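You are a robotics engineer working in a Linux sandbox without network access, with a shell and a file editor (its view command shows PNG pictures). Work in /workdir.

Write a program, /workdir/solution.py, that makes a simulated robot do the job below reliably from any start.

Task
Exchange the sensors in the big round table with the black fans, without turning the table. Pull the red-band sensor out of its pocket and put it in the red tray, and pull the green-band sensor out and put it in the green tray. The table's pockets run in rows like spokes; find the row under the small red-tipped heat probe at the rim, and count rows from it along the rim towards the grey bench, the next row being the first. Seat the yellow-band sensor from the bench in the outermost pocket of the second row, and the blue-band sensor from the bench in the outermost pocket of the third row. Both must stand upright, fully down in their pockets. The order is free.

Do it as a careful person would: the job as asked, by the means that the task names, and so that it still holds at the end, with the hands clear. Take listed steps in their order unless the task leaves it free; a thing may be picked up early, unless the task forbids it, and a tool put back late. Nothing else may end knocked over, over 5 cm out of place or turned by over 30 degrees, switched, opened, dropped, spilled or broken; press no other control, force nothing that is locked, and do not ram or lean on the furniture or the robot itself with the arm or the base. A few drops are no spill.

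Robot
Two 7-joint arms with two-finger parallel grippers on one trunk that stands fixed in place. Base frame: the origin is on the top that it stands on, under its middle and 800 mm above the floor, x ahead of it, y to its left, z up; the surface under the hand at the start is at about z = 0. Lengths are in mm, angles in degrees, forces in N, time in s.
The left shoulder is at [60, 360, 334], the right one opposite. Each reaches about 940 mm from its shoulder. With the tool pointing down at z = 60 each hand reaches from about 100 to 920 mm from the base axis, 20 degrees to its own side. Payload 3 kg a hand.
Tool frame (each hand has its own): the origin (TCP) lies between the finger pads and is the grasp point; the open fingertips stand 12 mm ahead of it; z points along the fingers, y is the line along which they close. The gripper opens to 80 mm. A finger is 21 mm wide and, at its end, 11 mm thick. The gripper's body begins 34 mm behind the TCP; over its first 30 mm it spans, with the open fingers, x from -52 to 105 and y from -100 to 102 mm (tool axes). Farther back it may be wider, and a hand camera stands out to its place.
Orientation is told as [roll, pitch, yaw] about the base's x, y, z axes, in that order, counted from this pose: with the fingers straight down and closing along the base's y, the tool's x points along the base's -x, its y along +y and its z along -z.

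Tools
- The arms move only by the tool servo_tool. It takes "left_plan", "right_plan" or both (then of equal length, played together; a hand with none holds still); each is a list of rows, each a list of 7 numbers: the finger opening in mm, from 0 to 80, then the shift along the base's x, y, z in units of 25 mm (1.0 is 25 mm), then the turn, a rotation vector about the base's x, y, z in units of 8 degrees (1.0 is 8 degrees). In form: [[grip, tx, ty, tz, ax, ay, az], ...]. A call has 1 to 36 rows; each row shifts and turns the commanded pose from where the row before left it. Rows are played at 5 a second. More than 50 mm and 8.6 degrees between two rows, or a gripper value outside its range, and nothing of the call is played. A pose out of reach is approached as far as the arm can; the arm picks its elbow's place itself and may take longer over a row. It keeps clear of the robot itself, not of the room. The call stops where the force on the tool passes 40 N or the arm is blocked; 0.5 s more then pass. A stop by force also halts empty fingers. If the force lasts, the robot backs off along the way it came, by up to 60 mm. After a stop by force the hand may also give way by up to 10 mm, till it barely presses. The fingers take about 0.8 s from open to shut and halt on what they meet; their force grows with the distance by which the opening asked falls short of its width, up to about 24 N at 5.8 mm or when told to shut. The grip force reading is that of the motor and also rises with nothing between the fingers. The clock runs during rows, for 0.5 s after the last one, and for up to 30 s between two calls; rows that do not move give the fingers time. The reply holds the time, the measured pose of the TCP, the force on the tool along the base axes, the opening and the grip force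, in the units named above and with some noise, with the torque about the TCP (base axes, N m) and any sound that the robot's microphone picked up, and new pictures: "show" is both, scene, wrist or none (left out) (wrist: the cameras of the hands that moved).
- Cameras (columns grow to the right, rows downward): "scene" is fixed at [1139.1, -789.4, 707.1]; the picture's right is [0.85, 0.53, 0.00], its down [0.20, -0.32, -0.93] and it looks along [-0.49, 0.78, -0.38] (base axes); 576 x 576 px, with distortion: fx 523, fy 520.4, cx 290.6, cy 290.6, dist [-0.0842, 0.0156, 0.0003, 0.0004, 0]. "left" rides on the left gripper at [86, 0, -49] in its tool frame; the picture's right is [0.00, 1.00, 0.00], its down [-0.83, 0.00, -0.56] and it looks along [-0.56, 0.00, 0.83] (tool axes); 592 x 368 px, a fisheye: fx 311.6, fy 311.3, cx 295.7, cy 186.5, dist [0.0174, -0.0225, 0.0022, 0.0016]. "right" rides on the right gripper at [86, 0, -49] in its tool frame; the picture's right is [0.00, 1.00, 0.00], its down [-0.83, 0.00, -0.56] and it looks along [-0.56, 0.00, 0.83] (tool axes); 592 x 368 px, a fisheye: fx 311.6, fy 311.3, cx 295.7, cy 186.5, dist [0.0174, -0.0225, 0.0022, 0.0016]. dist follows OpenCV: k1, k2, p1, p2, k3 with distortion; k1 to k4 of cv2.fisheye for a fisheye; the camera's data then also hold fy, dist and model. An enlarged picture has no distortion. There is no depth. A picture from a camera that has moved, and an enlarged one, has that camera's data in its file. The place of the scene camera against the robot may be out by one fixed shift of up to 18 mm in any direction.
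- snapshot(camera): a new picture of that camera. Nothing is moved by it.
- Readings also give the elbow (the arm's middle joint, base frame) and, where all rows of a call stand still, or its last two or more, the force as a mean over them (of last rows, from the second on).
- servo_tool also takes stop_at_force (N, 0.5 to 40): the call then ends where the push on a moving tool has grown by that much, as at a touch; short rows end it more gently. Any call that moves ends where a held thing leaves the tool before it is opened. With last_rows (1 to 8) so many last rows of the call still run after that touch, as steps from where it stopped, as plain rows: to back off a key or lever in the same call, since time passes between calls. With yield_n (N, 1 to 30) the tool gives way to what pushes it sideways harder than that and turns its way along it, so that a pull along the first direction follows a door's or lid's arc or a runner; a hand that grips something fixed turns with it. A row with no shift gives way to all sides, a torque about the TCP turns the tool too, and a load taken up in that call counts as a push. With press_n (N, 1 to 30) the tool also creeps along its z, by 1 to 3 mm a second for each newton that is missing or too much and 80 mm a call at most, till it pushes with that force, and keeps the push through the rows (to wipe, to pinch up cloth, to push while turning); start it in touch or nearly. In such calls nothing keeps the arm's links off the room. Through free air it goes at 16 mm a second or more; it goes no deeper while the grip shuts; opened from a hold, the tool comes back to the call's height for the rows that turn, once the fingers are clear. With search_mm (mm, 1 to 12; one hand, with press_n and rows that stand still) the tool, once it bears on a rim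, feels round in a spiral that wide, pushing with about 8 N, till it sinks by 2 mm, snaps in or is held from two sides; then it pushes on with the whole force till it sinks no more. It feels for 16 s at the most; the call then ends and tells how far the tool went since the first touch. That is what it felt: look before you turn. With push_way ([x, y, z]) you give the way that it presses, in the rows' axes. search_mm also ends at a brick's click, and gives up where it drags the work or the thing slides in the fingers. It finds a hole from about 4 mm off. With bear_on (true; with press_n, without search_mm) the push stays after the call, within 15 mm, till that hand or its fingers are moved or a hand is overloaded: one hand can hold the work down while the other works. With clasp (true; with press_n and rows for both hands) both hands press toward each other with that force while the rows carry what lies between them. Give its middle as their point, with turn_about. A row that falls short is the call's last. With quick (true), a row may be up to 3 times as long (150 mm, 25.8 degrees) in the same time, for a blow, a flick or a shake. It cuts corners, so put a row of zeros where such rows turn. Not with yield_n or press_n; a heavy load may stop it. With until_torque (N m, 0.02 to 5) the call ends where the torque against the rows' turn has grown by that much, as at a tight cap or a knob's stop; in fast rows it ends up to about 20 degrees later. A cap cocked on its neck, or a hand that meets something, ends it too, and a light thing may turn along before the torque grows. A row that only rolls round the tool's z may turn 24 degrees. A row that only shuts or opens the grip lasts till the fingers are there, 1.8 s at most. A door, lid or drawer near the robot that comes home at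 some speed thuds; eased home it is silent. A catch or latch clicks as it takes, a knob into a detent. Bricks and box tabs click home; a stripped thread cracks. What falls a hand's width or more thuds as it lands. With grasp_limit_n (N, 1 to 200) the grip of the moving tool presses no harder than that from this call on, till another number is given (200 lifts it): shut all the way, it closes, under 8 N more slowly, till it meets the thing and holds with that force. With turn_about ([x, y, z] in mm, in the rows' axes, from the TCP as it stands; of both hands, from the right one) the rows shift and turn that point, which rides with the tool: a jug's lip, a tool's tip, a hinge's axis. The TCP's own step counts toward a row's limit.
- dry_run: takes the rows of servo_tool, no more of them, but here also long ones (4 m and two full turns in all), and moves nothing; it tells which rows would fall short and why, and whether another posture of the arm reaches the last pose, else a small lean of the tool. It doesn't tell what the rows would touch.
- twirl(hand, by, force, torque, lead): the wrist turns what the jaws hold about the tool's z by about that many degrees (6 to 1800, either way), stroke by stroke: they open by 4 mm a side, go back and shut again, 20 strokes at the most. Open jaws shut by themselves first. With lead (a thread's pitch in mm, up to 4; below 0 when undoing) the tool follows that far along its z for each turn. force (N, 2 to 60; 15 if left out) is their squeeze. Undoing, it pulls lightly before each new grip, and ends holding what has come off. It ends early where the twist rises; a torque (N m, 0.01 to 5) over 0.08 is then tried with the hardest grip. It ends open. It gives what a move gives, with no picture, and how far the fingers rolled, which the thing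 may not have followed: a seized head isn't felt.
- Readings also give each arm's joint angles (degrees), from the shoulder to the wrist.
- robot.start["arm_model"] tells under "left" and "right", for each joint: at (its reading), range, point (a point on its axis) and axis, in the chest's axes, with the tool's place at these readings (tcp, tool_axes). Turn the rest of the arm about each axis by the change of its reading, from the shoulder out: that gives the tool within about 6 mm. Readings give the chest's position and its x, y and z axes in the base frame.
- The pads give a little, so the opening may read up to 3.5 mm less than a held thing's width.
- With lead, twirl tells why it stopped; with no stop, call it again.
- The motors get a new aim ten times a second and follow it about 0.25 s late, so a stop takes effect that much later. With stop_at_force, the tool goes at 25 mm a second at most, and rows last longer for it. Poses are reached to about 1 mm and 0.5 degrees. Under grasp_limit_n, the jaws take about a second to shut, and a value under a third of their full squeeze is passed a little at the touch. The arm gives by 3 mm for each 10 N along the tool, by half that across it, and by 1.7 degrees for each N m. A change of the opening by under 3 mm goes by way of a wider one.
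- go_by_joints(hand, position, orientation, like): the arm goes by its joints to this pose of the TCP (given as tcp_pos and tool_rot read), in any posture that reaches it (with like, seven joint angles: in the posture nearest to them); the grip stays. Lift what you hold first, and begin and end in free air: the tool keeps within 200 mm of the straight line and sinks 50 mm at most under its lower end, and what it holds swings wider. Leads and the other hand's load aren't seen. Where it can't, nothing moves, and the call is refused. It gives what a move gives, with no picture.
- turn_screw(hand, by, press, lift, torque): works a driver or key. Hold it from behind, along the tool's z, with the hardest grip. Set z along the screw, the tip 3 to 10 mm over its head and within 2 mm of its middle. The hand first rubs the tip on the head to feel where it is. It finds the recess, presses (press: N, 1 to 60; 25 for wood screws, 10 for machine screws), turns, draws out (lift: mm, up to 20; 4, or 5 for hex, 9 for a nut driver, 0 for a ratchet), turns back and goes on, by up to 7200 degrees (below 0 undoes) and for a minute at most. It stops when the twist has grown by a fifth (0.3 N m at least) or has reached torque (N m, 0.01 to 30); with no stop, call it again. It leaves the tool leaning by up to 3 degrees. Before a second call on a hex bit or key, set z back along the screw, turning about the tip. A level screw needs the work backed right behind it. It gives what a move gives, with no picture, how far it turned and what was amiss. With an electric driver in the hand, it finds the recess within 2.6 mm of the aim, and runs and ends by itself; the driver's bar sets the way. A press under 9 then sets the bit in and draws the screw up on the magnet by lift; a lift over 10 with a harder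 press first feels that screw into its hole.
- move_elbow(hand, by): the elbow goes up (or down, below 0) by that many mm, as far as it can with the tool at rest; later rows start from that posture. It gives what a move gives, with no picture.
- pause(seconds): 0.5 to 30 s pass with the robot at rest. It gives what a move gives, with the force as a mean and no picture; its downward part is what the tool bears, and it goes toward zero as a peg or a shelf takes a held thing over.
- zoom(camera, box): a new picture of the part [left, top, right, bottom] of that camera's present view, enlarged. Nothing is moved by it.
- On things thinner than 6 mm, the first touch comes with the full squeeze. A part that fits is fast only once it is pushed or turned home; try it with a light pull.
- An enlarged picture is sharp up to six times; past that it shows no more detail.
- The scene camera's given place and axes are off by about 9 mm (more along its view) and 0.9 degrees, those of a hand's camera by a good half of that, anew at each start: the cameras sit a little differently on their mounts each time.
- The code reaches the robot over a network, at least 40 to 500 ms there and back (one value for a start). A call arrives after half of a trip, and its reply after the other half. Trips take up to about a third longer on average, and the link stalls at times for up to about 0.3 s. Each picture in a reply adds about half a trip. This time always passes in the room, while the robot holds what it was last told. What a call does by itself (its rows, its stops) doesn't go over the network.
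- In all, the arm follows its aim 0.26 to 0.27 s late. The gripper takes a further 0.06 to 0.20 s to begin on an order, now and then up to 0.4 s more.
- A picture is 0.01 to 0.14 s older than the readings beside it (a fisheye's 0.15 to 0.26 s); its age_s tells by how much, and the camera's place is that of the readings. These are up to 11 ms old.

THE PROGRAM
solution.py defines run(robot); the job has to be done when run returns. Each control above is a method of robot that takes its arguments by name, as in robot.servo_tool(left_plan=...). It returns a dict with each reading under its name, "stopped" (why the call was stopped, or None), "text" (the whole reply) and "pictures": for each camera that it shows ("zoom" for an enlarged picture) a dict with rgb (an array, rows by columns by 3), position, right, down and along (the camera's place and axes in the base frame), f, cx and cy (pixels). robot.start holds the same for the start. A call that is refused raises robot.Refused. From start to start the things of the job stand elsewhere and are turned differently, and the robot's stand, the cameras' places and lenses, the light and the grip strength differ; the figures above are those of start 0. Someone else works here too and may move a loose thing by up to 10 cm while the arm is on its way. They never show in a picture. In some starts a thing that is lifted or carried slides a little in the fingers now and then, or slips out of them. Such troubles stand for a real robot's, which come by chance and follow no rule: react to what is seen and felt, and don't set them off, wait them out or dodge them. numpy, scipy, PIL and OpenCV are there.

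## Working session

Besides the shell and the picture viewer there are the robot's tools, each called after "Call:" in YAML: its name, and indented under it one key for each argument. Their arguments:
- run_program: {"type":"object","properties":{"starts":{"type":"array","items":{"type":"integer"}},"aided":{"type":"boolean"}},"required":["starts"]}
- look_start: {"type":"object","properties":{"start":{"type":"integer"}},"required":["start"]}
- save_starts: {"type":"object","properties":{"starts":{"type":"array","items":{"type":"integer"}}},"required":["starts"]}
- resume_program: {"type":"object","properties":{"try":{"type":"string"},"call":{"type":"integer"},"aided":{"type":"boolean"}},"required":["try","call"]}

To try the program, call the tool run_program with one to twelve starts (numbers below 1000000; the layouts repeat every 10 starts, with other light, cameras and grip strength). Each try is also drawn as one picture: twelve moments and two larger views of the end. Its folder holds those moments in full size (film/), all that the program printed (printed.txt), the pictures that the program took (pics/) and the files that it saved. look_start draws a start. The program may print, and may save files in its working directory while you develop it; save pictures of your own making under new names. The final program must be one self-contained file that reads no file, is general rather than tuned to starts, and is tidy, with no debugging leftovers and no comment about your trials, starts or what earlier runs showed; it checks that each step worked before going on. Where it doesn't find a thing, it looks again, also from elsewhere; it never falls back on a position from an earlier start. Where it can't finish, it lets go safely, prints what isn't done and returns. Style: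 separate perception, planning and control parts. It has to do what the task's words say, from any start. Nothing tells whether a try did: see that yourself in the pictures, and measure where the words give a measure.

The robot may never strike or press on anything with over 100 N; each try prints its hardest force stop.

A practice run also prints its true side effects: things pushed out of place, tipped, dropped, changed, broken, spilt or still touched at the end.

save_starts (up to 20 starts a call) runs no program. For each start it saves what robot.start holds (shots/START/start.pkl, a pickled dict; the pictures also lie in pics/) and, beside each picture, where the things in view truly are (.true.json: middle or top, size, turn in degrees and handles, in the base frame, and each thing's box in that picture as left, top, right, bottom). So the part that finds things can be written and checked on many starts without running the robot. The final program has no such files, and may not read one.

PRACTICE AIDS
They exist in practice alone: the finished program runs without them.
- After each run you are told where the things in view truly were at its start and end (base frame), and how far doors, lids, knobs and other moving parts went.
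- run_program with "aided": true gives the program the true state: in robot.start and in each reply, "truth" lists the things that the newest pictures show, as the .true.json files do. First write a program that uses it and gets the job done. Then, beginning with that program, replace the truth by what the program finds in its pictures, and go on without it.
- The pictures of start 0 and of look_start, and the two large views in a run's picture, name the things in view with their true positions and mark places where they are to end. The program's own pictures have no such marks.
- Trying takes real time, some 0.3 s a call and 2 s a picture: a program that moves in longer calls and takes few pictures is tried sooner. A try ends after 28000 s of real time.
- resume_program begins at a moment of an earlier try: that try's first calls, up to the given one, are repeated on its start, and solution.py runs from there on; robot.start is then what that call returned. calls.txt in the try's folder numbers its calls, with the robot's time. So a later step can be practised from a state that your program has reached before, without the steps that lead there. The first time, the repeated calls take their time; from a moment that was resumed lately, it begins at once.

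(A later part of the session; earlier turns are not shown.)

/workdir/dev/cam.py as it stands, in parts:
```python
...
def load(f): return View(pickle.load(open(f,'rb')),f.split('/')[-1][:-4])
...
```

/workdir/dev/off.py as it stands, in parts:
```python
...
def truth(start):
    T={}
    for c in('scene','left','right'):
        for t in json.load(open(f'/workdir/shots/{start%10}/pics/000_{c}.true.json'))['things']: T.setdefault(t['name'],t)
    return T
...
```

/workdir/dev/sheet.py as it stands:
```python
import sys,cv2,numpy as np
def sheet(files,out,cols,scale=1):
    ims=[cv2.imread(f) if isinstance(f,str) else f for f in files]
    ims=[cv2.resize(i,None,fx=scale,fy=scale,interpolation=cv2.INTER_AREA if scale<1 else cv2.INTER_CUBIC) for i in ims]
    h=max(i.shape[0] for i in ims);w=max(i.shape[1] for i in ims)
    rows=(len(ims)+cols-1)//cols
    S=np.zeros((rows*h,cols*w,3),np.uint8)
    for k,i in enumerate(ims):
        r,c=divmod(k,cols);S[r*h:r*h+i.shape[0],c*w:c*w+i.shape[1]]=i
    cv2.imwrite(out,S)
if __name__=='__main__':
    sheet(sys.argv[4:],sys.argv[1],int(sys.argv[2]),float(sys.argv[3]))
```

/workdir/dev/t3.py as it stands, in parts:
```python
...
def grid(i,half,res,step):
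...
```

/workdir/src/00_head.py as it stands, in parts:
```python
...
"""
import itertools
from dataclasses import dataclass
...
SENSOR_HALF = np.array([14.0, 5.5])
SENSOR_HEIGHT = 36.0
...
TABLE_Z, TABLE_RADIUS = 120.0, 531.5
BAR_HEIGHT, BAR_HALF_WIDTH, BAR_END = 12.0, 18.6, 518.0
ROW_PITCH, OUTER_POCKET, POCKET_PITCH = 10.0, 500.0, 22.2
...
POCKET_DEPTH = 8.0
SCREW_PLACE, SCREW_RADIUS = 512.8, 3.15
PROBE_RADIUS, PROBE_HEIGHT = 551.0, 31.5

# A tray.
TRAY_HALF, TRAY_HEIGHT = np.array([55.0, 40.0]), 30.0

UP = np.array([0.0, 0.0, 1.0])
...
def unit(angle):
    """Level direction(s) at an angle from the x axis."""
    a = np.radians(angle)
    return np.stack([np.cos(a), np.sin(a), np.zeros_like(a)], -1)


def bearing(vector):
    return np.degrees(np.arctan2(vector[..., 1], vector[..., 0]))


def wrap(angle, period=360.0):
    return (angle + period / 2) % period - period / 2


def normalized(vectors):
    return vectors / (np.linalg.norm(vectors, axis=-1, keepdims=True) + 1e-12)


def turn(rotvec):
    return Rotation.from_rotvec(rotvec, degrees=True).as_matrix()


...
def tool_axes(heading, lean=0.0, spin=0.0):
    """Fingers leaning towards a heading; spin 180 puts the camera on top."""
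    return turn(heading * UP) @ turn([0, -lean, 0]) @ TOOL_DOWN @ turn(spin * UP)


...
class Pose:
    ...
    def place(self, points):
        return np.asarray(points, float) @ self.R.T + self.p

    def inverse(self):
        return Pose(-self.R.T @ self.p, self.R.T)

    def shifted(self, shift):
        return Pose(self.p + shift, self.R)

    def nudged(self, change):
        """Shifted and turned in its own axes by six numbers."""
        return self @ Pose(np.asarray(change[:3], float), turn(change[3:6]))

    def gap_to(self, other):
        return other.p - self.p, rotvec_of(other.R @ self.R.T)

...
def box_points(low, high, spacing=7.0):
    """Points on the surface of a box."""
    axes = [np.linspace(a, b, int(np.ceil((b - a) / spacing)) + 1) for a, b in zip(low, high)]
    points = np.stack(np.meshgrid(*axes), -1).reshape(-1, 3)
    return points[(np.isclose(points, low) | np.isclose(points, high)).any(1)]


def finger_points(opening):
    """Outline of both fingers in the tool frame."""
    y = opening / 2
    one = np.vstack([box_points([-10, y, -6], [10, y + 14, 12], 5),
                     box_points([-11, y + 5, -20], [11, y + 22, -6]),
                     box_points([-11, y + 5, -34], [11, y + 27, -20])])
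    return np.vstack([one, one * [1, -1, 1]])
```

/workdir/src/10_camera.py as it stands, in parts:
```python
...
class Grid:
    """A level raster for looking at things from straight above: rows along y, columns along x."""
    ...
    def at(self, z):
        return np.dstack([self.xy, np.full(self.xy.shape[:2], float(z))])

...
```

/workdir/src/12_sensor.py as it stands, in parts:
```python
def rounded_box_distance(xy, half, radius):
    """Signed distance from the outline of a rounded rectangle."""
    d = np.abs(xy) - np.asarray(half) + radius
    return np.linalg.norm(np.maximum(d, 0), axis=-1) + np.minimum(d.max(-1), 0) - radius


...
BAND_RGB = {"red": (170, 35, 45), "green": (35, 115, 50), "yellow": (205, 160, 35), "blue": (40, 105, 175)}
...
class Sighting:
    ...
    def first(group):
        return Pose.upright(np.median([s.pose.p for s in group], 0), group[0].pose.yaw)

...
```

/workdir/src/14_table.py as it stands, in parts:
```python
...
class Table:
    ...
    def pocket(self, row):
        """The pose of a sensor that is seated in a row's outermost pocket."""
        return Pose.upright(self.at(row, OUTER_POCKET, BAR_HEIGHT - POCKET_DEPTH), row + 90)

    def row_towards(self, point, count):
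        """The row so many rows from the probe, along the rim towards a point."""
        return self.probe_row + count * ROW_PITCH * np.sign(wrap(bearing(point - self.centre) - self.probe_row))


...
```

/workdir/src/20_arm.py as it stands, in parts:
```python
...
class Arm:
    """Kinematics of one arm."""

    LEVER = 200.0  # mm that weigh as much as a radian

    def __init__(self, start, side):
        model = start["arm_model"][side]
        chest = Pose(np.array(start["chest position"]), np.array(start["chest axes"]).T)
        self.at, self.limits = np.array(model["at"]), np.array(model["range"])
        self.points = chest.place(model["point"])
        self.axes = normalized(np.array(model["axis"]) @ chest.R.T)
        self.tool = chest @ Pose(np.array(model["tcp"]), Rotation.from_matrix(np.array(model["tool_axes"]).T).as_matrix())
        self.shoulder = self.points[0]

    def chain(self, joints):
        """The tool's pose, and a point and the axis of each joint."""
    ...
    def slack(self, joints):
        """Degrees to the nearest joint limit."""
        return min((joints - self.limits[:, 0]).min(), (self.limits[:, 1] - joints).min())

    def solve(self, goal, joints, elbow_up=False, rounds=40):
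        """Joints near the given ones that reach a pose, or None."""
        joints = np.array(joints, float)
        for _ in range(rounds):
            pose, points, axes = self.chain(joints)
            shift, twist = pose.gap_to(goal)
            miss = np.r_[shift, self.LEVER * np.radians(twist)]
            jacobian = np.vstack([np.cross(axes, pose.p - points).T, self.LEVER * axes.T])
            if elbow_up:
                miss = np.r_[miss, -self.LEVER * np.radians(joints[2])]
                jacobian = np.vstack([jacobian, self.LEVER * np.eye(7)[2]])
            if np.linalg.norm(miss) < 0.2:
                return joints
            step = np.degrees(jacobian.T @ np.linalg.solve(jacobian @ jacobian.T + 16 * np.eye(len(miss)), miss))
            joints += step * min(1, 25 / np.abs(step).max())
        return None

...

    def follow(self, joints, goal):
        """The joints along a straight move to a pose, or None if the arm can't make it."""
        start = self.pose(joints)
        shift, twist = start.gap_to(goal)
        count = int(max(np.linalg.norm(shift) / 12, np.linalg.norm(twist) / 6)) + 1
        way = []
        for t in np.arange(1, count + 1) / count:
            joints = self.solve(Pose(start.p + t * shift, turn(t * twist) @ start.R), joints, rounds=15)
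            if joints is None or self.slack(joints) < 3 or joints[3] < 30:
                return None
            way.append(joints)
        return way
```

View /workdir/dev/a.png

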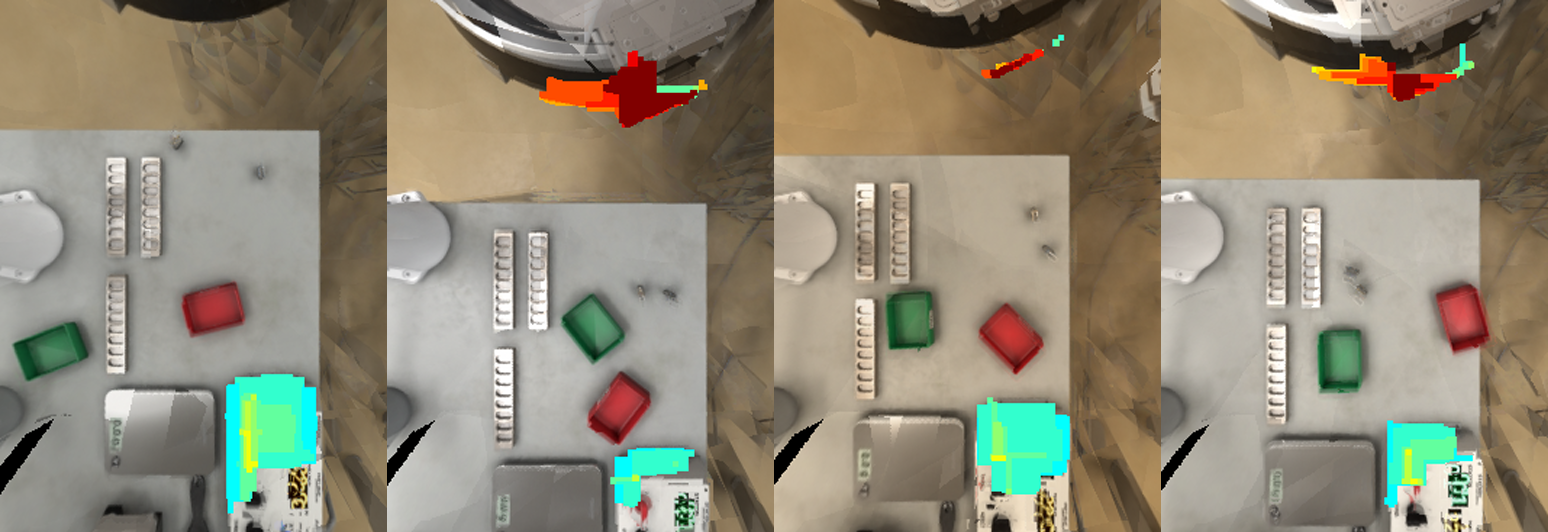

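```bash
cd /workdir && python - <<'E'
p='/workdir/src/20_arm.py';s=open(p).read()
i=s.index("    def solve(");j=s.index("    def follow(")
s=s[:i]+'''    def solve(self, goal, joints, elbow=None, rounds=40):
        """Joints near the given ones that reach a pose, or None; elbow fixes the third joint."""
        joints = np.array(joints, float)
        for _ in range(rounds):
            pose, points, axes = self.chain(joints)
            shift, twist = pose.gap_to(goal)
            miss = np.r_[shift, self.LEVER * np.radians(twist)]
            jacobian = np.vstack([np.cross(axes, pose.p - points).T, self.LEVER * axes.T])
            if elbow is not None:
                miss = np.r_[miss, self.LEVER * np.radians(elbow - joints[2])]
                jacobian = np.vstack([jacobian, self.LEVER * np.eye(7)[2]])
            if np.linalg.norm(miss) < 0.2:
                return joints
            step = np.degrees(jacobian.T @ np.linalg.solve(jacobian @ jacobian.T + 16 * np.eye(len(miss)), miss))
            joints += step * min(1, 25 / np.abs(step).max())
        return None

    def within_reach(self, goal):
        """A quick test of the wrist's distance from the shoulder."""
        wrist = goal.inverse().place(self.shoulder) + [0, 0, self.WRIST_BEHIND]
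        return np.hypot(wrist[2], np.hypot(*wrist[:2]) - self.WRIST_ASIDE) < self.REACH

    def postures(self, goal):
        """Postures for a pose that are well inside the joints' ranges, those with the elbow on top first."""
        if not self.within_reach(goal):
            return
        middle = self.limits.mean(1)
        for elbow, wrist in itertools.product((0, -30, 30, -60, 60), (0, -70, 70)):
            seed = np.array([bearing(goal.p - self.shoulder) * self.axes[0, 2], 30, elbow, 110, wrist, 55, 0], float)
            seed[6] = bearing(self.pose(seed).R.T @ goal.R[:, 0]) * np.sign(self.axes[6] @ self.tool.R[:, 2])
            joints = self.solve(goal, seed, elbow, rounds=25)
            if joints is not None:
                joints = middle + wrap(joints - middle)
                if self.slack(joints) > 8 and joints[3] > 33:
                    yield joints

    def links(self, joints):
        """Points along the forearm and the wrist."""
        points = self.chain(joints)[1]
        return np.vstack([np.linspace(points[3], points[4], 9), np.linspace(points[4], points[6], 4)[1:-1]])

'''+s[j:]
s=s.replace('''    LEVER = 200.0  # mm that weigh as much as a radian
''','''    LEVER = 200.0  # mm that weigh as much as a radian
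    WRIST_BEHIND, WRIST_ASIDE, REACH, LINK_RADIUS = 207.0, 88.0, 717.0, 55.0
''')
s=s.replace('''    def follow(self, joints, goal):
        """The joints along a straight move to a pose, or None if the arm can't make it."""''','''    def follow(self, joints, goal):
        """The joints at the end of a straight move to a pose, or None if the arm can't make it."""''')
s=s.replace("        way = []\n","").replace("            way.append(joints)\n        return way\n","        return joints\n")
open(p,'w').write(s)
E
cat > src/22_plan.py <<'E'


def palm_points():
    """Outline of the gripper's body, its camera and the last link, in the tool frame."""
    camera = box_points([-13, -13, -13], [13, 13, 13]) @ turn([0, -34, 0]).T + [92, 0, -65]
    link = (45 * unit(np.arange(0, 360, 20.0)) + np.arange(-250, -105, 18.0)[:, None, None] * UP).reshape(-1, 3)
    return np.vstack([box_points([-18, -95, -42], [18, 95, -34], 9), box_points([-20, -103, -110], [20, 103, -42], 12),
                      box_points([-52, -14, -82], [-29, 14, -44]), camera, link])


PALM = palm_points()
SENSOR_POINTS = box_points([*-SENSOR_HALF, 0], [*SENSOR_HALF, SENSOR_HEIGHT])


def prism_distance(outline, z, low, high):
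    """Distance from an upright prism, given the signed distance from its outline."""
    above = np.maximum(z - high, low - z)
    return np.hypot(np.maximum(outline, 0), np.maximum(above, 0)) + np.minimum(np.maximum(outline, above), 0)


def rod_distance(points, start, end, radius):
    share = np.clip((points - start) @ (end - start) / np.sum((end - start) ** 2), 0, 1)
    return np.linalg.norm(points - start - share[:, None] * (end - start), axis=1) - radius


class World:
    """What is known of the room, and how far points are from it."""

    LAYER = 6.0
    CLUTTER = 15.0      # height of the flat things on the bench that the gripper's body keeps above

    def __init__(self, shoulder):
        self.shoulder = shoulder
        self.table = None
        self.trays, self.sensors = {}, {}
        self.grid = self.fixtures = None

    def set_fixtures(self, grid, heights):
        levels = np.arange(0, 240, self.LAYER)
        free = (levels[:, None, None] > heights) | (heights == 0)
        free[0, 0, 0] = False
        self.grid = grid
        self.fixtures = ndimage.distance_transform_edt(free, sampling=[self.LAYER, grid.step, grid.step])

    def distance(self, points, skip=None):
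        """Distances of points from everything but the bench top, the robot and one sensor."""
        z = points[:, 2]
        found = [np.full(len(points), 200.0)]
        if self.fixtures is not None:
            cells = [np.maximum(z, 0) / self.LAYER, *self.grid.cells(points)]
            found.append(ndimage.map_coordinates(self.fixtures, cells, order=1, cval=200.0))
        if self.table:
            found += self._table_distances(points)
        for pose in self.trays.values():
            wall = np.abs(rounded_box_distance(pose.inverse().place(points)[:, :2], TRAY_HALF - 1.5, 4.0)) - 1.5
            found.append(prism_distance(wall, z, 0, TRAY_HEIGHT))
        for colour, pose in self.sensors.items():
            if colour != skip:
                local = pose.inverse().place(points)
                outline = rounded_box_distance(local[:, :2], SENSOR_HALF, 5.0)
                found.append(prism_distance(outline, local[:, 2], 0, SENSOR_HEIGHT))
        return np.min(found, 0)

    def _table_distances(self, points):
        table, probe = self.table, self.table.probe_row
        out = points - table.centre
        radius = np.hypot(out[:, 0], out[:, 1])
        if radius.min() > PROBE_RADIUS + 200:
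            return []
        off_row = np.radians(np.abs(wrap(bearing(out) - probe, ROW_PITCH))) * radius
        post = table.at(probe, TABLE_RADIUS, PROBE_HEIGHT), table.at(probe, TABLE_RADIUS, PROBE_TOP)
        return [prism_distance(radius - TABLE_RADIUS, out[:, 2], -TABLE_Z, 0),
                prism_distance(np.maximum(radius - BAR_END, off_row - BAR_HALF_WIDTH - 1), out[:, 2], 0, BAR_HEIGHT),
                prism_distance(radius - FAN_RADIUS, out[:, 2], *FAN_HEIGHTS),
                rod_distance(points, table.at(probe, BAR_END, PROBE_HEIGHT), table.at(probe, PROBE_RADIUS, PROBE_HEIGHT), 8),
                rod_distance(points, *post, 8),
                rod_distance(points, post[1], table.at(probe + 6, FAN_RADIUS, PROBE_TOP), 9)]

    def room(self, tool, opening, skip=None, load=None):
        """How much room the hand has at a pose; the fingers, being better known, are allowed closer."""
        fingers, palm = tool.place(finger_points(opening)), tool.place(PALM)
        if load is not None:
            fingers = np.vstack([fingers, (tool @ load).place(SENSOR_POINTS)])
        points = np.vstack([fingers, palm])
        distance = np.minimum(self.distance(points, skip), np.r_[fingers[:, 2], palm[:, 2] - self.CLUTTER])
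        for foot, radius in ((np.zeros(2), 55), (self.shoulder[:2], 95)):
            distance = np.minimum(distance, np.linalg.norm(points[:, :2] - foot, axis=1) - radius)
        return min(distance[:len(fingers)].min() * 2 + 2, distance[len(fingers):].min())


@dataclass
class Approach:
    """The way of the tool to a goal and back; joints is the posture at its hover pose."""
    goal: Pose
    joints: np.ndarray = None

    @property
    def hover(self):
        return self.goal.shifted(25 * UP - 50 * self.goal.R[:, 2])

    @property
    def behind(self):
        return self.goal.shifted(-28 * self.goal.R[:, 2])

    @property
    def above(self):
        return self.goal.shifted(14 * UP)


@dataclass
class Grasp:
    tool: Pose          # in the sensor's frame
    width: float
    cost: float

    @property
    def opening(self):
        return self.width + 14


def grasps(sensor, support, skews):
    """Ways to take hold of a sensor that rests on a level, across its ends or across its faces."""
    upright = sensor.tilt < 45
    for side, skew, spin in itertools.product((90, -90, 0, 180), skews, (180, 0)):
        for lean in range(0, 66, 5) if upright else range(50, 131, 10):
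            axes = tool_axes(side + skew, lean, spin)
            down = -(sensor.R @ axes)[2, 2]
            if down < 0.35 or (side % 180 == 0 and (abs(skew) > 10 or not upright)):
                continue
            tool = Pose(np.array([0, 0, 28.0 if upright else 21.0]) - 3 * axes[:, 2], axes)
            lowest = (sensor @ tool).place(finger_points(30))[:, 2].min()
            tool = tool.shifted(-max(0, support + 1.5 - lowest) / down * axes[:, 2])
            yield Grasp(tool, 26.0 if side % 180 else 10.4, 0.2 * abs(skew) + (0 if side % 180 else 2) + (spin == 0))


class Planner:
    """Chooses grasps and ways that keep clear of the room."""

    LEAST, PLENTY = 4.0, 14.0   # room that must be there, and room beyond which more is no gain

    def __init__(self, arm, world):
        self.arm, self.world = arm, world

    def arm_room(self, joints):
        links = self.arm.links(joints)
        return min(self.world.distance(links).min(), links[:, 2].min() - self.world.CLUTTER) - self.arm.LINK_RADIUS

    def posture(self, pose):
        return next((joints for joints in self.arm.postures(pose) if self.arm_room(joints) > self.PLENTY), None)

    def approach(self, goal, opening, skip=None):
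        """The approach to a tool pose, or None if it is blocked or out of reach."""
        way = Approach(goal)
        if min(self.world.room(pose, opening, skip) for pose in (goal, way.behind, way.above, way.hover)) < self.LEAST:
            return None
        for joints in itertools.islice(self.arm.postures(goal), 6):
            if self.arm_room(joints) > self.LEAST:
                above = self.arm.follow(joints, way.above)
                way.joints = None if above is None else self.arm.follow(above, way.hover)
                if way.joints is not None:
                    return way
        return None

    def _best(self, options, opening, skip):
        """The first that can be done of (cost, tool poses, choice) options, in order of cost and room."""
        rated = []
        for cost, goals, choice in options:
            if all(self.arm.within_reach(goal) for goal in goals):
                room = min(self.world.room(goal, opening(choice), skip) for goal in goals)
                if room >= self.LEAST:
                    rated.append((cost - min(room, self.PLENTY), goals, choice))
        for _, goals, choice in sorted(rated, key=lambda option: option[0])[:60]:
            ways = list(itertools.takewhile(bool, (self.approach(goal, opening(choice), skip) for goal in goals)))
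            if len(ways) == len(goals):
                return choice, ways[0]
        return None

    def _support(self, sensor):
        """The level that the fingertips must stay above."""
        return sensor.place(SENSOR_POINTS)[:, 2].min()

    def pick(self, colour):
        """A (grasp, approach) for a sensor that is to be laid down, or None."""
        sensor = self.world.sensors[colour]
        on_table = sensor.p[2] > TABLE_Z / 2
        skews = range(-25, 26, 5) if on_table else (0,)

        def cost(grasp):
            return grasp.cost + 0.1 * abs(tool_lean(sensor @ grasp.tool) - (50 if on_table else 0))

        return self._best(((cost(grasp), [sensor @ grasp.tool], grasp) for grasp in grasps(sensor, self._support(sensor), skews)),
                          lambda grasp: grasp.opening, colour)

    def pick_to_seat(self, colour, seat, sensor=None):
        """A (grasp, approach) with which a sensor can then be seated, or None."""
        sensor = sensor or self.world.sensors[colour]
        options = ((grasp.cost + 0.3 * abs(tool_lean(grasp.tool) - 43), [sensor @ grasp.tool, place @ grasp.tool], grasp)
                   for grasp in grasps(sensor, self._support(sensor), (0,)) for place in both_ways(seat))
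        return self._best(options, lambda grasp: grasp.opening, colour)

    def stand(self, places, load, opening):
        """A (place, approach) to stand the held sensor at one of some places, or None."""
        return self._best(((0, [place @ load.inverse()], place) for place in places), lambda _: opening, None)

    def lay_in_tray(self, tray, load, opening):
        """The approach that lays the held sensor in the middle of a tray, or None."""
        options = []
        for heading, lean in itertools.product(range(0, 360, 15), (-20, -10, 0, 15, 30)):
            tool = Pose(np.zeros(3), tool_axes(tray.yaw + heading, lean, 180))
            sensor = (tool @ load).place(SENSOR_POINTS)
            lowest = min(sensor[:, 2].min(), tool.place(finger_points(opening))[:, 2].min() - 1.5)
            middle = (sensor.mean(0) + tool.p) / 2
            goal = tool.shifted([*(tray.p - middle)[:2], TRAY_FLOOR + 1.5 - lowest])
            options.append((0.4 * (sensor[:, 2].mean() - lowest) + 0.05 * abs(lean) + 0.05 * abs(wrap(heading, 180)), [goal], None))
        best = self._best(options, lambda _: opening, None)
        return best and best[1]

    def route(self, start, goal, opening, load=None):
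        """Postures that lead from one posture to another through free air, or None."""
        def room(joints):
            return min(self.world.room(self.arm.pose(joints), opening, load=load), self.arm_room(joints))

        def clear(one, other):
            count = int(np.abs(other - one).max() / 2) + 2
            return all(room(joints) > wanted for joints in np.linspace(one, other, count)[1:-1])

        def raised(joints, height):
            pose = self.arm.pose(joints)
            inward = normalized((self.arm.shoulder - pose.p) * [1, 1, 0]) * (np.linalg.norm(pose.p - self.arm.shoulder) > 600)
            return self.arm.follow(joints, pose.shifted(height * (UP + 0.8 * inward))) if height else joints

        wanted = min(25.0, room(start) - 2, room(goal) - 2)
        for rise, fall in sorted(itertools.product((0, 50, 110, 180), repeat=2), key=sum):
            way = [start, raised(start, rise), raised(goal, fall), goal]
            if all(joints is not None for joints in way) and all(clear(*leg) for leg in zip(way, way[1:])):
                return [other for one, other in zip(way, way[1:]) if other is not one]
        return None


def tool_lean(tool):
    return 180 - tool.tilt


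def both_ways(pose):
    """A sensor looks the same when turned half round."""
    return pose, pose.nudged([0, 0, 0, 0, 0, 180])
E
python - <<'E'
p='/workdir/src/00_head.py';s=open(p).read()
s=s.replace("PROBE_RADIUS, PROBE_HEIGHT = 551.0, 31.5\n","PROBE_RADIUS, PROBE_HEIGHT, PROBE_TOP = 551.0, 31.5, 78.0\nFAN_RADIUS, FAN_HEIGHTS = 479.0, (52.0, 109.0)\n")
s=s.replace("TRAY_HALF, TRAY_HEIGHT = np.array([55.0, 40.0]), 30.0","TRAY_HALF, TRAY_HEIGHT, TRAY_FLOOR = np.array([55.0, 40.0]), 30.0, 2.5")
s=s.replace("def finger_points","@functools.lru_cache\ndef finger_points").replace("import itertools","import functools\nimport itertools")
open(p,'w').write(s)
E
cat > dev/t14.py <<'E'
exec(open('dev/off.py').read())
st=pickle.load(open('shots/0/start.pkl','rb'));arm=Arm(st,'left')
def world(s):
    T=truth(s);W=World(arm.shoulder);d=np.array(T['fifth outer pocket']['top'])-[901,367,124]
    W.table=Table(np.array([1293.5,676.5,120])+d,-121.7)
    g=Grid([0,-250],[800,850],3.);xy=g.xy-d[:2]
    h=55.*((abs(xy[...,0]-560)<95)&(xy[...,1]<22))+22*((abs(xy[...,0]-518)<22)&(xy[...,1]<-10))+130*(np.hypot(xy[...,0]-400,xy[...,1]-1080)<340)
    W.set_fixtures(g,h)
    for c in('red','green'):t=T[c+' sorting tray'];W.trays[c]=Pose.upright([*t['centre'][:2],0],t['yaw'])
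    for c in BAND_RGB:t=T[c+'-band sensor'];W.sensors[c]=Pose.upright(np.array(t['centre'])-18*UP,t['yaw'])
    return W
def desc(W,w,op,c):
    R=w.goal.R;return f"h{bearing(R[:,2]):.0f} l{tool_lean(w.goal):.0f} {'F' if R[2,0]>0 else 'U'} room{W.room(w.goal,op,c):.0f} {w.joints.round().astype(int).tolist()}"
if __name__=='__main__':
  for s in range(10):
    W=world(s);P=Planner(arm,W);q=P.posture(Pose(np.array([780.,400,300]),tool_axes(15,40,180)))
    def go(w,op,load=None):
        global q
        r=P.route(q,w.joints,op,load);q=w.joints;return 'NOROUTE' if r is None else len(r)
    for c in('red','green'):
        t=time.time();r=P.pick(c)
        if r is None: print(s,c,'NONE');continue
        g,w=r;a=desc(W,w,g.opening,c),go(w,g.opening);del W.sensors[c];w2=P.lay_in_tray(W.trays[c],g.tool.inverse(),g.opening)
        print(s,c,g.width,*a,'|',w2 and desc(W,w2,g.opening,c),w2 and go(w2,26,g.tool.inverse()),round(time.time()-t,1))
    for c,k in(('yellow',2),('blue',3)):
        seat=W.table.pocket(W.table.row_towards(np.zeros(3),k));t=time.time();r=P.pick_to_seat(c,seat)
        if r is None: print(s,c,'NONE');continue
        g,w=r;a=desc(W,w,g.opening,c),go(w,g.opening);del W.sensors[c];pl,w2=P.stand(both_ways(seat),g.tool.inverse(),g.opening)
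        print(s,c,*a,'|',desc(W,w2,g.opening,c),go(w2,26,g.tool.inverse()),round(time.time()-t,1));W.sensors[c]=seat
E
python dev/t14.py | sed 's/, /,/g'
```

```text
0 red 26.0 h34 l60 F room15 [10,56,-2,64,-77,36,-79] 1 | h-67 l10 U room16 [34,22,-4,131,22,21,-57] 1 0.8
0 green 26.0 h20 l50 F room15 [-16,33,-1,97,-107,1,-71] 1 | h53 l10 U room5 [32,13,59,158,142,-29,0] 1 4.1
0 yellow h12 l35 F room22 [27,-6,-1,170,-119,24,-25] 1 | h38 l35 F room16 [3,45,1,76,-39,38,-111] 1 0.9
0 blue h155 l40 F room16 [27,24,0,124,1,72,1] 1 | h28 l40 F room15 [-8,34,2,97,-55,18,-110] 1 0.8
1 red 26.0 h34 l60 F room15 [10,56,-2,64,-77,36,-79] 1 | h-155 l10 U room16 [39,8,-5,150,19,29,-139] 1 1.2
1 green 26.0 h20 l50 F room15 [-16,33,-1,97,-107,1,-71] 1 | h162 l20 U room15 [73,7,-5,150,26,39,-152] 1 2.0
1 yellow h58 l40 F room16 [7,19,3,136,-80,38,-41] 1 | h38 l40 F room15 [3,44,1,79,-49,35,-103] 1 0.6
1 blue h108 l40 F room16 [24,40,1,97,-30,75,-31] 1 | h28 l40 F room15 [-8,34,2,97,-55,18,-110] 1 1.1
2 red 26.0 h34 l60 F room15 [14,59,-2,60,-74,40,-81] 1 | h27 l10 U room16 [23,22,4,129,-24,25,75] 1 1.0
2 green 26.0 h20 l50 F room15 [-12,31,-1,100,-105,5,-70] 1 | h-165 l20 U room15 [46,14,-4,140,28,41,-146] 1 2.2
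2 yellow NONE
2 blue h-15 l40 F room15 [-4,2,35,161,-153,24,-14] 1 | h28 l40 F room15 [-3,34,2,97,-57,21,-105] 1 1.1
3 red 26.0 h34 l60 F room15 [6,54,-2,67,-80,32,-78] 1 | h89 l10 U room16 [111,47,-76,146,58,45,76] 2 1.5
3 green 26.0 h20 l50 F room15 [-9,35,-1,109,29,-15,-201] 1 | h126 l20 U room14 [113,-8,-45,168,-1,37,-164] 1 3.1
3 yellow h144 l40 F room16 [-19,14,4,142,-37,58,-21] 1 | h38 l40 F room15 [-1,44,1,80,-49,32,-106] 1 0.8
3 blue h-175 l40 F room16 [-13,39,0,96,-5,84,-5] 3 | h28 l40 F room15 [-12,35,2,96,-52,16,-116] 2 1.5
4 red 26.0 h34 l60 F room15 [10,56,-2,64,-77,36,-79] 1 | h-58 l10 U room16 [37,17,-8,140,26,16,-53] 1 0.9
4 green 26.0 h20 l50 F room15 [-16,33,-1,97,-107,1,-71] 1 | h-67 l20 U room15 [29,0,4,163,91,11,-124] 1 3.4
4 yellow h85 l40 F room15 [26,37,2,103,-42,65,-40] 1 | h38 l40 F room15 [3,44,1,79,-49,35,-103] 1 0.6
4 blue h-137 l40 F room16 [-1,16,-3,137,28,63,18] 1 | h28 l40 F room15 [-8,34,2,97,-55,18,-110] 1 1.2
5 red NONE
5 green 26.0 h20 l50 F room15 [-7,30,0,103,-102,9,-70] 1 | h46 l20 U room15 [132,59,-70,130,52,48,72] 2 2.8
5 yellow h-70 l40 F room16 [-15,4,-4,158,71,43,27] 3 | h38 l40 F room15 [11,47,1,73,-48,43,-99] 2 1.6
5 blue h-63 l40 F room16 [11,4,-1,158,104,32,27] 1 | h28 l40 F room15 [1,34,2,96,-57,25,-102] 1 1.0
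6 red NONE
6 green 26.0 h20 l50 F room15 [-7,30,0,103,-102,9,-70] 1 | h23 l20 U room15 [36,21,14,139,118,-27,-51] 1 2.7
6 yellow h10 l35 F room13 [16,12,-4,144,-126,15,-33] 1 | h38 l35 F room16 [11,48,1,69,-39,45,-106] 1 1.0
6 blue h69 l40 F room16 [23,25,3,124,-57,52,-40] 1 | h28 l40 F room15 [1,34,2,96,-57,25,-102] 1 1.2
7 red 26.0 h34 l60 F room15 [6,54,-2,67,-80,32,-78] 1 | h-74 l10 U room16 [30,19,-6,135,26,22,-73] 1 1.0
7 green 26.0 h20 l50 F room15 [-10,35,-1,109,28,-16,-201] 1 | h-172 l20 U room12 [57,14,-17,157,-140,-30,10] 1 2.8
7 yellow h48 l40 F room16 [41,0,4,163,-69,44,-24] 1 | h38 l40 F room15 [-1,44,1,80,-49,32,-106] 1 0.5
7 blue h95 l40 F room16 [-24,-1,3,166,-87,38,-24] 1 | h28 l40 F room15 [-12,35,2,96,-52,16,-116] 1 0.8
8 red 26.0 h34 l60 F room15 [9,45,0,81,-87,37,-68] 1 | h60 l10 U room16 [76,19,-45,143,8,24,86] 1 2.1
8 green 26.0 h20 l50 F room15 [-14,27,-4,104,-130,1,-47] 1 | h168 l20 U room15 [36,0,-3,160,11,39,-169] 1 3.2
8 yellow h7 l40 F room16 [85,52,-71,151,144,35,84] 3 | h38 l40 F room15 [2,35,2,93,-56,32,-95] 2 2.3
8 blue h-127 l40 F room16 [-7,33,-2,109,29,72,27] 3 | h28 l40 F room15 [-10,27,3,107,-65,16,-101] 3 1.9
9 red 10.4 h48 l65 F room8 [17,62,0,56,-76,58,-72] 1 | h0 l0 U room19 [15,25,0,121,0,34,-58] 1 1.3
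9 green 26.0 h20 l50 F room15 [-12,31,-1,100,-105,5,-70] 1 | h167 l20 U room15 [36,14,-2,139,11,46,-167] 1 3.0
9 yellow NONE
9 blue h-107 l40 F room16 [-2,8,-5,152,50,51,24] 1 | h28 l40 F room15 [-3,34,2,97,-57,21,-105] 1 1.1
```

```bash
cd /workdir && cat > dev/t15.py <<'E'
exec(open('dev/t14.py').read().split("if __name__")[0])
W=world(5);P=Planner(arm,W);S=W.sensors['red']
for g in grasps(S,124,range(-30,-9,5)):
    goal=S@g.tool
    if g.width<20 or goal.R[2,0]<0 or abs(bearing(goal.R[:,2])-30)>30 or tool_lean(goal)<52: continue
    w=goal.inverse().place(arm.shoulder)+[0,0,207];need=np.hypot(w[2],np.hypot(*w[:2])-88)
    A=Approach(goal);qs=list(arm.postures(goal))
    print(round(bearing(goal.R[:,2])),round(tool_lean(goal)),goal.p,round(need),[round(W.room(p,40,'red')) for p in(goal,A.behind,A.above,A.hover)],[q.round() for q in qs[:1]],[round(P.arm_room(q)) for q in qs])
E
python dev/t15.py; grep -o "joint[^]]*]" runs/004_start5/printed.txt | head -5; head -c 900 runs/004_start5/printed.txt
```

```text
19 55 [958.68 203.2  153.72] 712 [0, 22, 0, 41] [array([  11.,   76.,    0.,   38.,  -60.,   28., -105.])] [60, 60, 64, 64, 64, 59, 59, 64, 64, 64, 60, 60]
19 60 [958.54 203.15 153.5 ] 709 [3, 26, 1, 45] [array([ 11.,  75.,   0.,  40., -72.,  27., -94.])] [63, 63, 62, 62, 62, 63, 63, 59, 59, 59, 62, 62]
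19 65 [958.43 203.11 153.27] 708 [6, 30, 0, 49] [array([ 11.,  75.,   0.,  40., -84.,  27., -83.])] [61, 60, 60, 60, 60, 60, 54, 55, 54, 59, 59, 59]
24 55 [958.76 203.   153.72] 716 [9, 31, 3, 50] [array([  23.,   80.,  -30.,   36.,  -23.,   28., -112.])] [68, 68, 68, 68, 68, 68]
24 60 [958.63 202.94 153.5 ] 713 [12, 35, 1, 55] [array([ 12.,  77.,   0.,  35., -69.,  33., -94.])] [67, 67, 66, 66, 67, 67, 63, 63, 63, 66, 66]
24 65 [958.52 202.89 153.27] 711 [15, 35, 1, 59] [array([ 12.,  76.,   0.,  37., -80.,  33., -84.])] [64, 64, 63, 63, 64, 64, 60, 60, 60, 63, 63, 63]
29 55 [958.85 202.81 153.72] 722 [15, 40, 4, 59] [] []
29 60 [958.73 202.74 153.5 ] 719 [16, 44, 5, 64] [] []
29 65 [958.62 202.68 153.27] 717 [16, 40, 3, 68] [] []
34 55 [958.96 202.63 153.72] 729 [12, 34, 8, 66] [] []
34 60 [958.85 202.55 153.5 ] 726 [15, 38, 6, 67] [] []
34 65 [958.75 202.48 153.27] 724 [15, 41, 4, 69] [] []
39 55 [959.09 202.45 153.72] 738 [3, 26, 3, 59] [] []
39 60 [958.98 202.36 153.5 ] 735 [6, 30, 5, 60] [] []
39 65 [958.89 202.29 153.27] 733 [7, 33, 8, 61] [] []
move right [ 400 -400  380] err [ 1.4 -0.9  0.8] [0. 0. 0.] F [0.0, 0.3, -0.1] w 80.0 q [12.9, -40.7, -16.5, 147.2, -11.2, 72.6, 3.6] stop None t 3.3
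move left [550 350 330] err [ 1.3 -1.  -0.2] [0.2 0.1 0. ] F [-1.3, 0.4, 0.4] w 80.4 q [0.5, -9.3, 0.8, 129.5, 0.0, 59.9, -78.7] stop None t 6.7
move left [650 300 300] err [ 0.2  0.  -1.3] [ 0.  -0.1 -0.1] F [0.1, 0.0, -0.2] w 80.4 q [2.9, 9.4, 3.0, 111.6, -0.6, 58.9, -148.9] stop None t 9.9
move left [909.8 180.5 223.5] err [ 3.3  0.1 -1.2] [-0.1  0.1 -0.1] F [-0.4, -0.4, 0.2] w 46.0 q [29.2, 56.9, -24.8, 65.9, -55.1, 24.8, -87.3] stop None t 12.7
{'stopped': None, 'text': 'every row is in reach', 'every row is in reach': '', 'pictures': {}}
move left [933.3 191.5 173.5] err [-2.5  1.8  0.6] [-0.   0.1  0. ] F [0.2, 0.2, -0.9] w 46.0 q [25.8, 65.4, -24.2, 57.3, -53.9, 24.3, -87.3] stop None t 14.5
move left [956.9 202.5 153.5] err [ 0.1 -
```

```bash
cd /workdir && python - <<'E'
p='/workdir/src/22_plan.py';s=open(p).read()
s=s.replace("return self.goal.shifted(14 * UP)","return self.goal.shifted((POCKET_DEPTH + 3) * UP)")
s=s.replace("range(0, 66, 5) if upright","range(0, 71, 5) if upright").replace("- 3 * axes[:, 2], axes)","- 4 * axes[:, 2], axes)")
i=s.index("    def approach(");j=s.index("    def _support(")
s=s[:i]+'''    def strain(self, joints):
        """How awkward a posture is."""
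        return abs(joints[2]) / 15 + max(0, abs(joints[4]) - 80) / 20 + max(0, 25 - self.arm.slack(joints)) / 5

    def approach(self, goal, opening, skip=None):
        """The approach to a tool pose, or None if it is blocked or out of reach."""
        way = Approach(goal)
        way.room = min(self.world.room(pose, opening, skip) for pose in (goal, way.behind, way.above, way.hover))
        if way.room < self.LEAST:
            return None
        for joints in sorted(itertools.islice(self.arm.postures(goal), 5), key=self.strain):
            if self.arm_room(joints) > self.PLENTY:
                above = self.arm.follow(joints, way.above)
                way.joints = None if above is None else self.arm.follow(above, way.hover)
                if way.joints is not None:
                    way.strain = max(self.strain(joints), self.strain(way.joints))
                    return way
        return None

    def _best(self, options, skip=None):
        """The best of (cost, tool poses, opening, choice) options as (choice, first approach), or None."""
        rated = []
        for cost, goals, opening, choice in options:
            if all(self.arm.within_reach(goal) for goal in goals):
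                room = min(self.world.room(goal, opening, skip) for goal in goals)
                if room >= self.LEAST:
                    rated.append((cost - min(room, self.PLENTY), cost, goals, opening, choice))
        best, best_cost = None, np.inf
        for least_cost, cost, goals, opening, choice in sorted(rated, key=lambda option: option[0])[:120]:
            if least_cost > best_cost - 0.5:
                break
            ways = list(itertools.takewhile(bool, (self.approach(goal, opening, skip) for goal in goals)))
            if len(ways) == len(goals):
                cost += sum(way.strain for way in ways) - min(self.PLENTY, *(way.room for way in ways))
                if cost < best_cost:
                    best, best_cost = (choice, ways[0]), cost
        return best

'''+s[j:]
i=s.index("    def _support(");j=s.index("    def route(")
s=s[:i]+'''    def pick(self, colour):
        """A (grasp, approach) for a sensor, or None."""
        sensor = self.world.sensors[colour]
        skews, lean = (np.arange(-25, 26, 2.5), 50) if sensor.p[2] > TABLE_Z / 2 else ((0,), 0)
        return self._best(((grasp.cost + 0.1 * abs(tool_lean(sensor @ grasp.tool) - lean), [sensor @ grasp.tool], grasp.opening, grasp)
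                           for grasp in grasps(sensor, skews)), colour)

    def pick_to_seat(self, colour, seat, sensor=None):
        """A (grasp, approach) with which a sensor can then be seated, or None."""
        sensor = sensor or self.world.sensors[colour]
        return self._best(((grasp.cost + 0.3 * abs(tool_lean(grasp.tool) - 43), [sensor @ grasp.tool, place @ grasp.tool], grasp.opening, grasp)
                           for grasp in grasps(sensor, (0,)) for place in both_ways(seat)), colour)

    def stand(self, places, load, opening):
        """A (place, approach) to stand the held sensor at one of some places, or None."""
        return self._best((0, [place @ load.inverse()], opening, place) for place in places)

    def lay_in_tray(self, tray, load, opening):
        """The approach that lays the held sensor in the middle of a tray, or None."""
        options = []
        for heading, lean in itertools.product(range(0, 360, 15), (-20, -10, 0, 15, 30)):
            tool = Pose(np.zeros(3), tool_axes(tray.yaw + heading, lean, 180))
            sensor = (tool @ load).place(SENSOR_POINTS)
            lowest = min(sensor[:, 2].min(), tool.place(finger_points(opening))[:, 2].min() - 1.5)
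            goal = tool.shifted([*(tray.p - 0.7 * sensor.mean(0))[:2], TRAY_FLOOR + 1.5 - lowest])
            options.append((0.3 * (sensor[:, 2].mean() - lowest) + 0.1 * abs(lean), [goal], opening, None))
        best = self._best(options)
        return best and best[1]

'''+s[j:]
s=s.replace('''def grasps(sensor, support, skews):
    """Ways to take hold of a sensor that rests on a level, across its ends or across its faces."""
    upright = sensor.tilt < 45
''','''def grasps(sensor, skews):
    """Ways to take hold of a sensor that stands or lies, across its ends or across its faces."""
    upright, support = sensor.tilt < 45, sensor.place(SENSOR_POINTS)[:, 2].min()
''')
s=s.replace("    joints: np.ndarray = None\n","    joints: np.ndarray = None\n    room: float = 0.0\n    strain: float = 0.0\n")
s=s.replace("LEAST, PLENTY = 4.0, 14.0","LEAST, PLENTY = 3.0, 14.0")
open(p,'w').write(s)
E
sed -i 's/room{W.room(w.goal,op,c):.0f}/room{w.room:.0f}/' dev/t14.py; python dev/t14.py | sed 's/, /,/g' | grep -v 'yellow h\|blue h'
```

```text
0 red 26.0 h34 l55 F room11 [9,56,-2,63,-68,36,-88] 1 | h0 l0 U room15 [29,23,0,125,0,32,-53] 1 1.7
0 green 26.0 h20 l45 F room17 [-20,32,3,102,-77,3,-103] 1 | h38 l15 F room8 [80,8,14,157,152,-28,-201] 1 5.8
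1 red 26.0 h34 l55 F room11 [9,56,-2,63,-68,36,-88] 1 | h175 l10 U room16 [36,9,-2,147,9,34,-159] 1 2.1
1 green 26.0 h20 l45 F room17 [-20,32,3,102,-77,3,-103] 1 | h162 l20 U room13 [72,7,-5,150,25,39,-152] 1 3.4
2 red 26.0 h34 l60 F room11 [14,58,-2,60,-74,40,-80] 1 | h0 l0 U room20 [27,23,0,125,0,32,54] 1 2.1
2 green 26.0 h20 l45 F room17 [-15,31,2,103,-80,6,-96] 1 | h0 l0 U room16 [49,8,0,150,0,23,-161] 1 3.2
2 yellow NONE
3 red 26.0 h34 l55 F room11 [5,54,-2,66,-70,32,-88] 1 | h0 l0 U room15 [22,5,0,154,0,21,96] 1 2.4
3 green 26.0 h20 l45 F room17 [-24,34,3,101,-68,0,-115] 1 | h141 l30 F room16 [69,-4,-3,163,17,50,13] 1 5.0
4 red 26.0 h34 l55 F room11 [9,56,-2,63,-68,36,-88] 1 | h0 l0 U room15 [27,18,0,134,0,29,-46] 1 1.8
4 green 26.0 h20 l45 F room17 [-20,32,3,102,-76,3,-103] 1 | h128 l15 F room15 [27,2,2,153,-9,38,-15] 1 4.0
5 red 26.0 h26 l65 F room6 [17,58,-3,62,-84,36,-73] 1 | h0 l0 U room25 [29,13,0,142,0,25,21] 1 1.5
5 green 26.0 h20 l45 F room17 [-10,29,2,105,-81,9,-91] 1 | h0 l0 U room16 [51,15,0,138,0,27,82] 1 3.3
6 red 26.0 h26 l65 F room6 [17,58,-3,62,-84,36,-73] 1 | h0 l0 U room25 [39,21,0,128,0,31,-179] 1 1.5
6 green 26.0 h20 l45 F room17 [-10,29,2,105,-81,9,-91] 1 | h0 l0 U room16 [26,5,0,154,0,21,-146] 1 3.3
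7 red 26.0 h34 l55 F room11 [5,54,-2,66,-70,32,-88] 1 | h0 l0 U room15 [24,19,0,130,0,30,-65] 1 1.7
7 green 26.0 h20 l45 F room17 [-24,34,3,101,-68,0,-114] 1 | h38 l10 U room13 [40,12,58,158,142,-28,-8] 2 6.7
8 red 26.0 h34 l55 F room11 [8,45,0,80,-78,35,-77] 1 | h0 l0 U room22 [26,12,0,143,0,25,86] 1 2.7
8 green 26.0 h20 l40 F room17 [-25,25,7,113,-65,4,-116] 1 | h168 l20 U room15 [35,-1,-3,160,10,40,-169] 1 6.0
9 red 10.4 h45 l50 F room8 [14,59,0,55,-57,52,-89] 1 | h0 l0 U room17 [16,24,0,122,0,34,-13] 1 1.5
9 green 26.0 h20 l45 F room17 [-15,31,2,103,-80,6,-96] 1 | h167 l10 U room16 [38,8,-2,147,8,34,-163] 1 3.3
```

```bash
cd /workdir && sed -i 's/key=lambda option: option\[0\])\[:120\]:/key=lambda option: option[0]):/; s/(-20, -10, 0, 15, 30))/(-20, -10, 0, 15, 30, 40))/' src/22_plan.py && python dev/t14.py | sed 's/, /,/g' | grep  '[037] green'; python - <<'E'
exec(open('/workdir/dev/t14.py').read().split("if __name__")[0])
for j4 in(150,160,166,174):
    q=np.array([0,0,0,j4,0,0,0.]);P=arm.chain(q)[1];print(j4,np.linalg.norm(P[4]-P[0]))
E
```

```text
0 green 26.0 h20 l45 F room17 [-20,32,3,102,-77,3,-103] 1 | h113 l40 F room8 [69,2,0,158,1,60,1] 1 6.0
3 green 26.0 h20 l45 F room17 [-24,34,3,101,-68,0,-115] 1 | h126 l40 F room14 [69,6,-2,152,10,61,6] 1 4.6
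7 green 26.0 h20 l45 F room17 [-24,34,3,101,-68,0,-114] 1 | h38 l10 U room13 [40,12,58,158,142,-28,-8] 2 6.6
150 346.7767380318998
160 291.78576135393325
166 258.0133067746549
174 212.50102319985086
```

```bash
cd /workdir && python - <<'E'
p='/workdir/src/22_plan.py';s=open(p).read()
s=s.replace("for heading, lean in itertools.product(range(0, 360, 15), (-20, -10, 0, 15, 30, 40)):","for heading, lean, gap in itertools.product(range(0, 360, 15), (-15, 0, 15, 30, 40), (1.5, 7)):")
s=s.replace("TRAY_FLOOR + 1.5 - lowest])","TRAY_FLOOR + gap - lowest])")
s=s.replace("options.append((0.3 * (sensor[:, 2].mean() - lowest) + 0.1 * abs(lean), [goal], opening, None))","options.append((0.3 * (sensor[:, 2].mean() - lowest) + 0.1 * abs(lean) + 0.7 * gap, [goal], opening, None))")
s=s.replace("return abs(joints[2]) / 15 + max(0, abs(joints[4]) - 80) / 20 + max(0, 25 - self.arm.slack(joints)) / 5","return abs(joints[2]) / 12 + max(0, abs(joints[4]) - 80) / 12 + max(0, 22 - self.arm.slack(joints)) / 3")
open(p,'w').write(s)
E
sed -i 's/g.tool.inverse(),g.opening)$/g.tool.inverse(),g.width+10)/' dev/t14.py;  python dev/t14.py | sed 's/, /,/g' | grep  '[037] green\|yellow\|blue'
```

```text
0 green 26.0 h20 l45 F room17 [-20,32,3,102,-77,3,-103] 1 | h113 l40 F room12 [69,1,0,158,1,61,1] 1 8.7
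0 yellow h-168 l35 F room13 [16,11,-2,143,17,59,12] 1 | h38 l35 F room17 [3,45,1,76,-39,38,-111] 1 0.7
0 blue h155 l40 F room16 [27,24,0,124,1,72,1] 1 | h28 l40 F room17 [-8,34,2,97,-55,18,-110] 1 0.8
1 yellow h-122 l40 F room16 [-10,35,-2,106,30,72,29] 1 | h38 l40 F room17 [3,44,1,79,-49,35,-103] 2 0.9
1 blue h108 l40 F room16 [24,40,1,96,-30,76,-31] 1 | h28 l40 F room17 [-8,34,2,97,-55,18,-110] 1 0.8
2 yellow NONE
2 blue h165 l35 F room13 [26,21,-1,127,7,66,6] 1 | h28 l35 F room17 [-3,34,2,95,-43,24,-118] 1 1.0
3 green 26.0 h20 l45 F room17 [-24,34,3,101,-68,0,-115] 1 | h126 l40 F room14 [69,6,-2,152,10,61,6] 1 6.1
3 yellow h144 l40 F room16 [-19,14,4,142,-37,58,-22] 1 | h38 l40 F room17 [-1,44,1,80,-49,32,-106] 1 0.6
3 blue h-175 l40 F room16 [-13,39,0,96,-5,84,-5] 3 | h28 l40 F room17 [-12,35,2,96,-52,16,-116] 2 1.4
4 yellow h85 l40 F room16 [26,37,2,103,-42,65,-40] 1 | h38 l40 F room17 [3,44,1,79,-49,35,-103] 1 0.5
4 blue h-137 l40 F room16 [-1,16,-3,137,28,63,18] 1 | h28 l40 F room17 [-8,34,2,97,-55,18,-110] 1 0.9
5 yellow h110 l40 F room16 [12,12,4,144,-40,57,-22] 1 | h38 l40 F room17 [11,47,1,73,-48,43,-99] 1 0.6
5 blue h117 l30 F room14 [25,16,2,134,-21,57,-20] 1 | h28 l30 F room15 [2,36,2,91,-33,31,-123] 1 0.9
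6 yellow h10 l30 F room18 [15,12,-6,143,-115,10,-46] 1 | h38 l30 F room15 [11,50,1,65,-31,49,-113] 1 0.7
6 blue h69 l40 F room16 [23,25,3,124,-57,52,-40] 1 | h28 l40 F room17 [1,34,2,96,-57,25,-102] 1 0.8
7 green 26.0 h20 l45 F room17 [-24,34,3,101,-68,0,-114] 1 | h113 l40 F room8 [72,3,-1,157,3,60,2] 1 9.4
7 yellow h-132 l40 F room16 [11,8,-4,151,41,55,20] 1 | h38 l40 F room17 [-1,44,1,80,-49,32,-106] 1 0.6
7 blue h-85 l40 F room16 [-50,13,-3,144,31,60,18] 2 | h28 l40 F room17 [-12,35,2,96,-52,16,-116] 2 1.0
8 yellow h-173 l35 F room14 [-6,33,0,106,1,76,1] 1 | h38 l35 F room17 [1,36,2,91,-45,34,-105] 3 1.2
8 blue h-127 l40 F room16 [-7,33,-2,109,29,72,27] 3 | h28 l40 F room17 [-10,27,3,108,-65,16,-101] 3 1.5
9 yellow h48 l25 F room3 [18,0,4,160,-67,25,-47] 1 | h38 l25 F room10 [6,50,1,64,-23,50,-122] 1 0.7
9 blue h-107 l40 F room16 [-2,8,-5,152,50,52,24] 2 | h28 l40 F room17 [-3,34,2,97,-57,21,-105] 1 1.0
```

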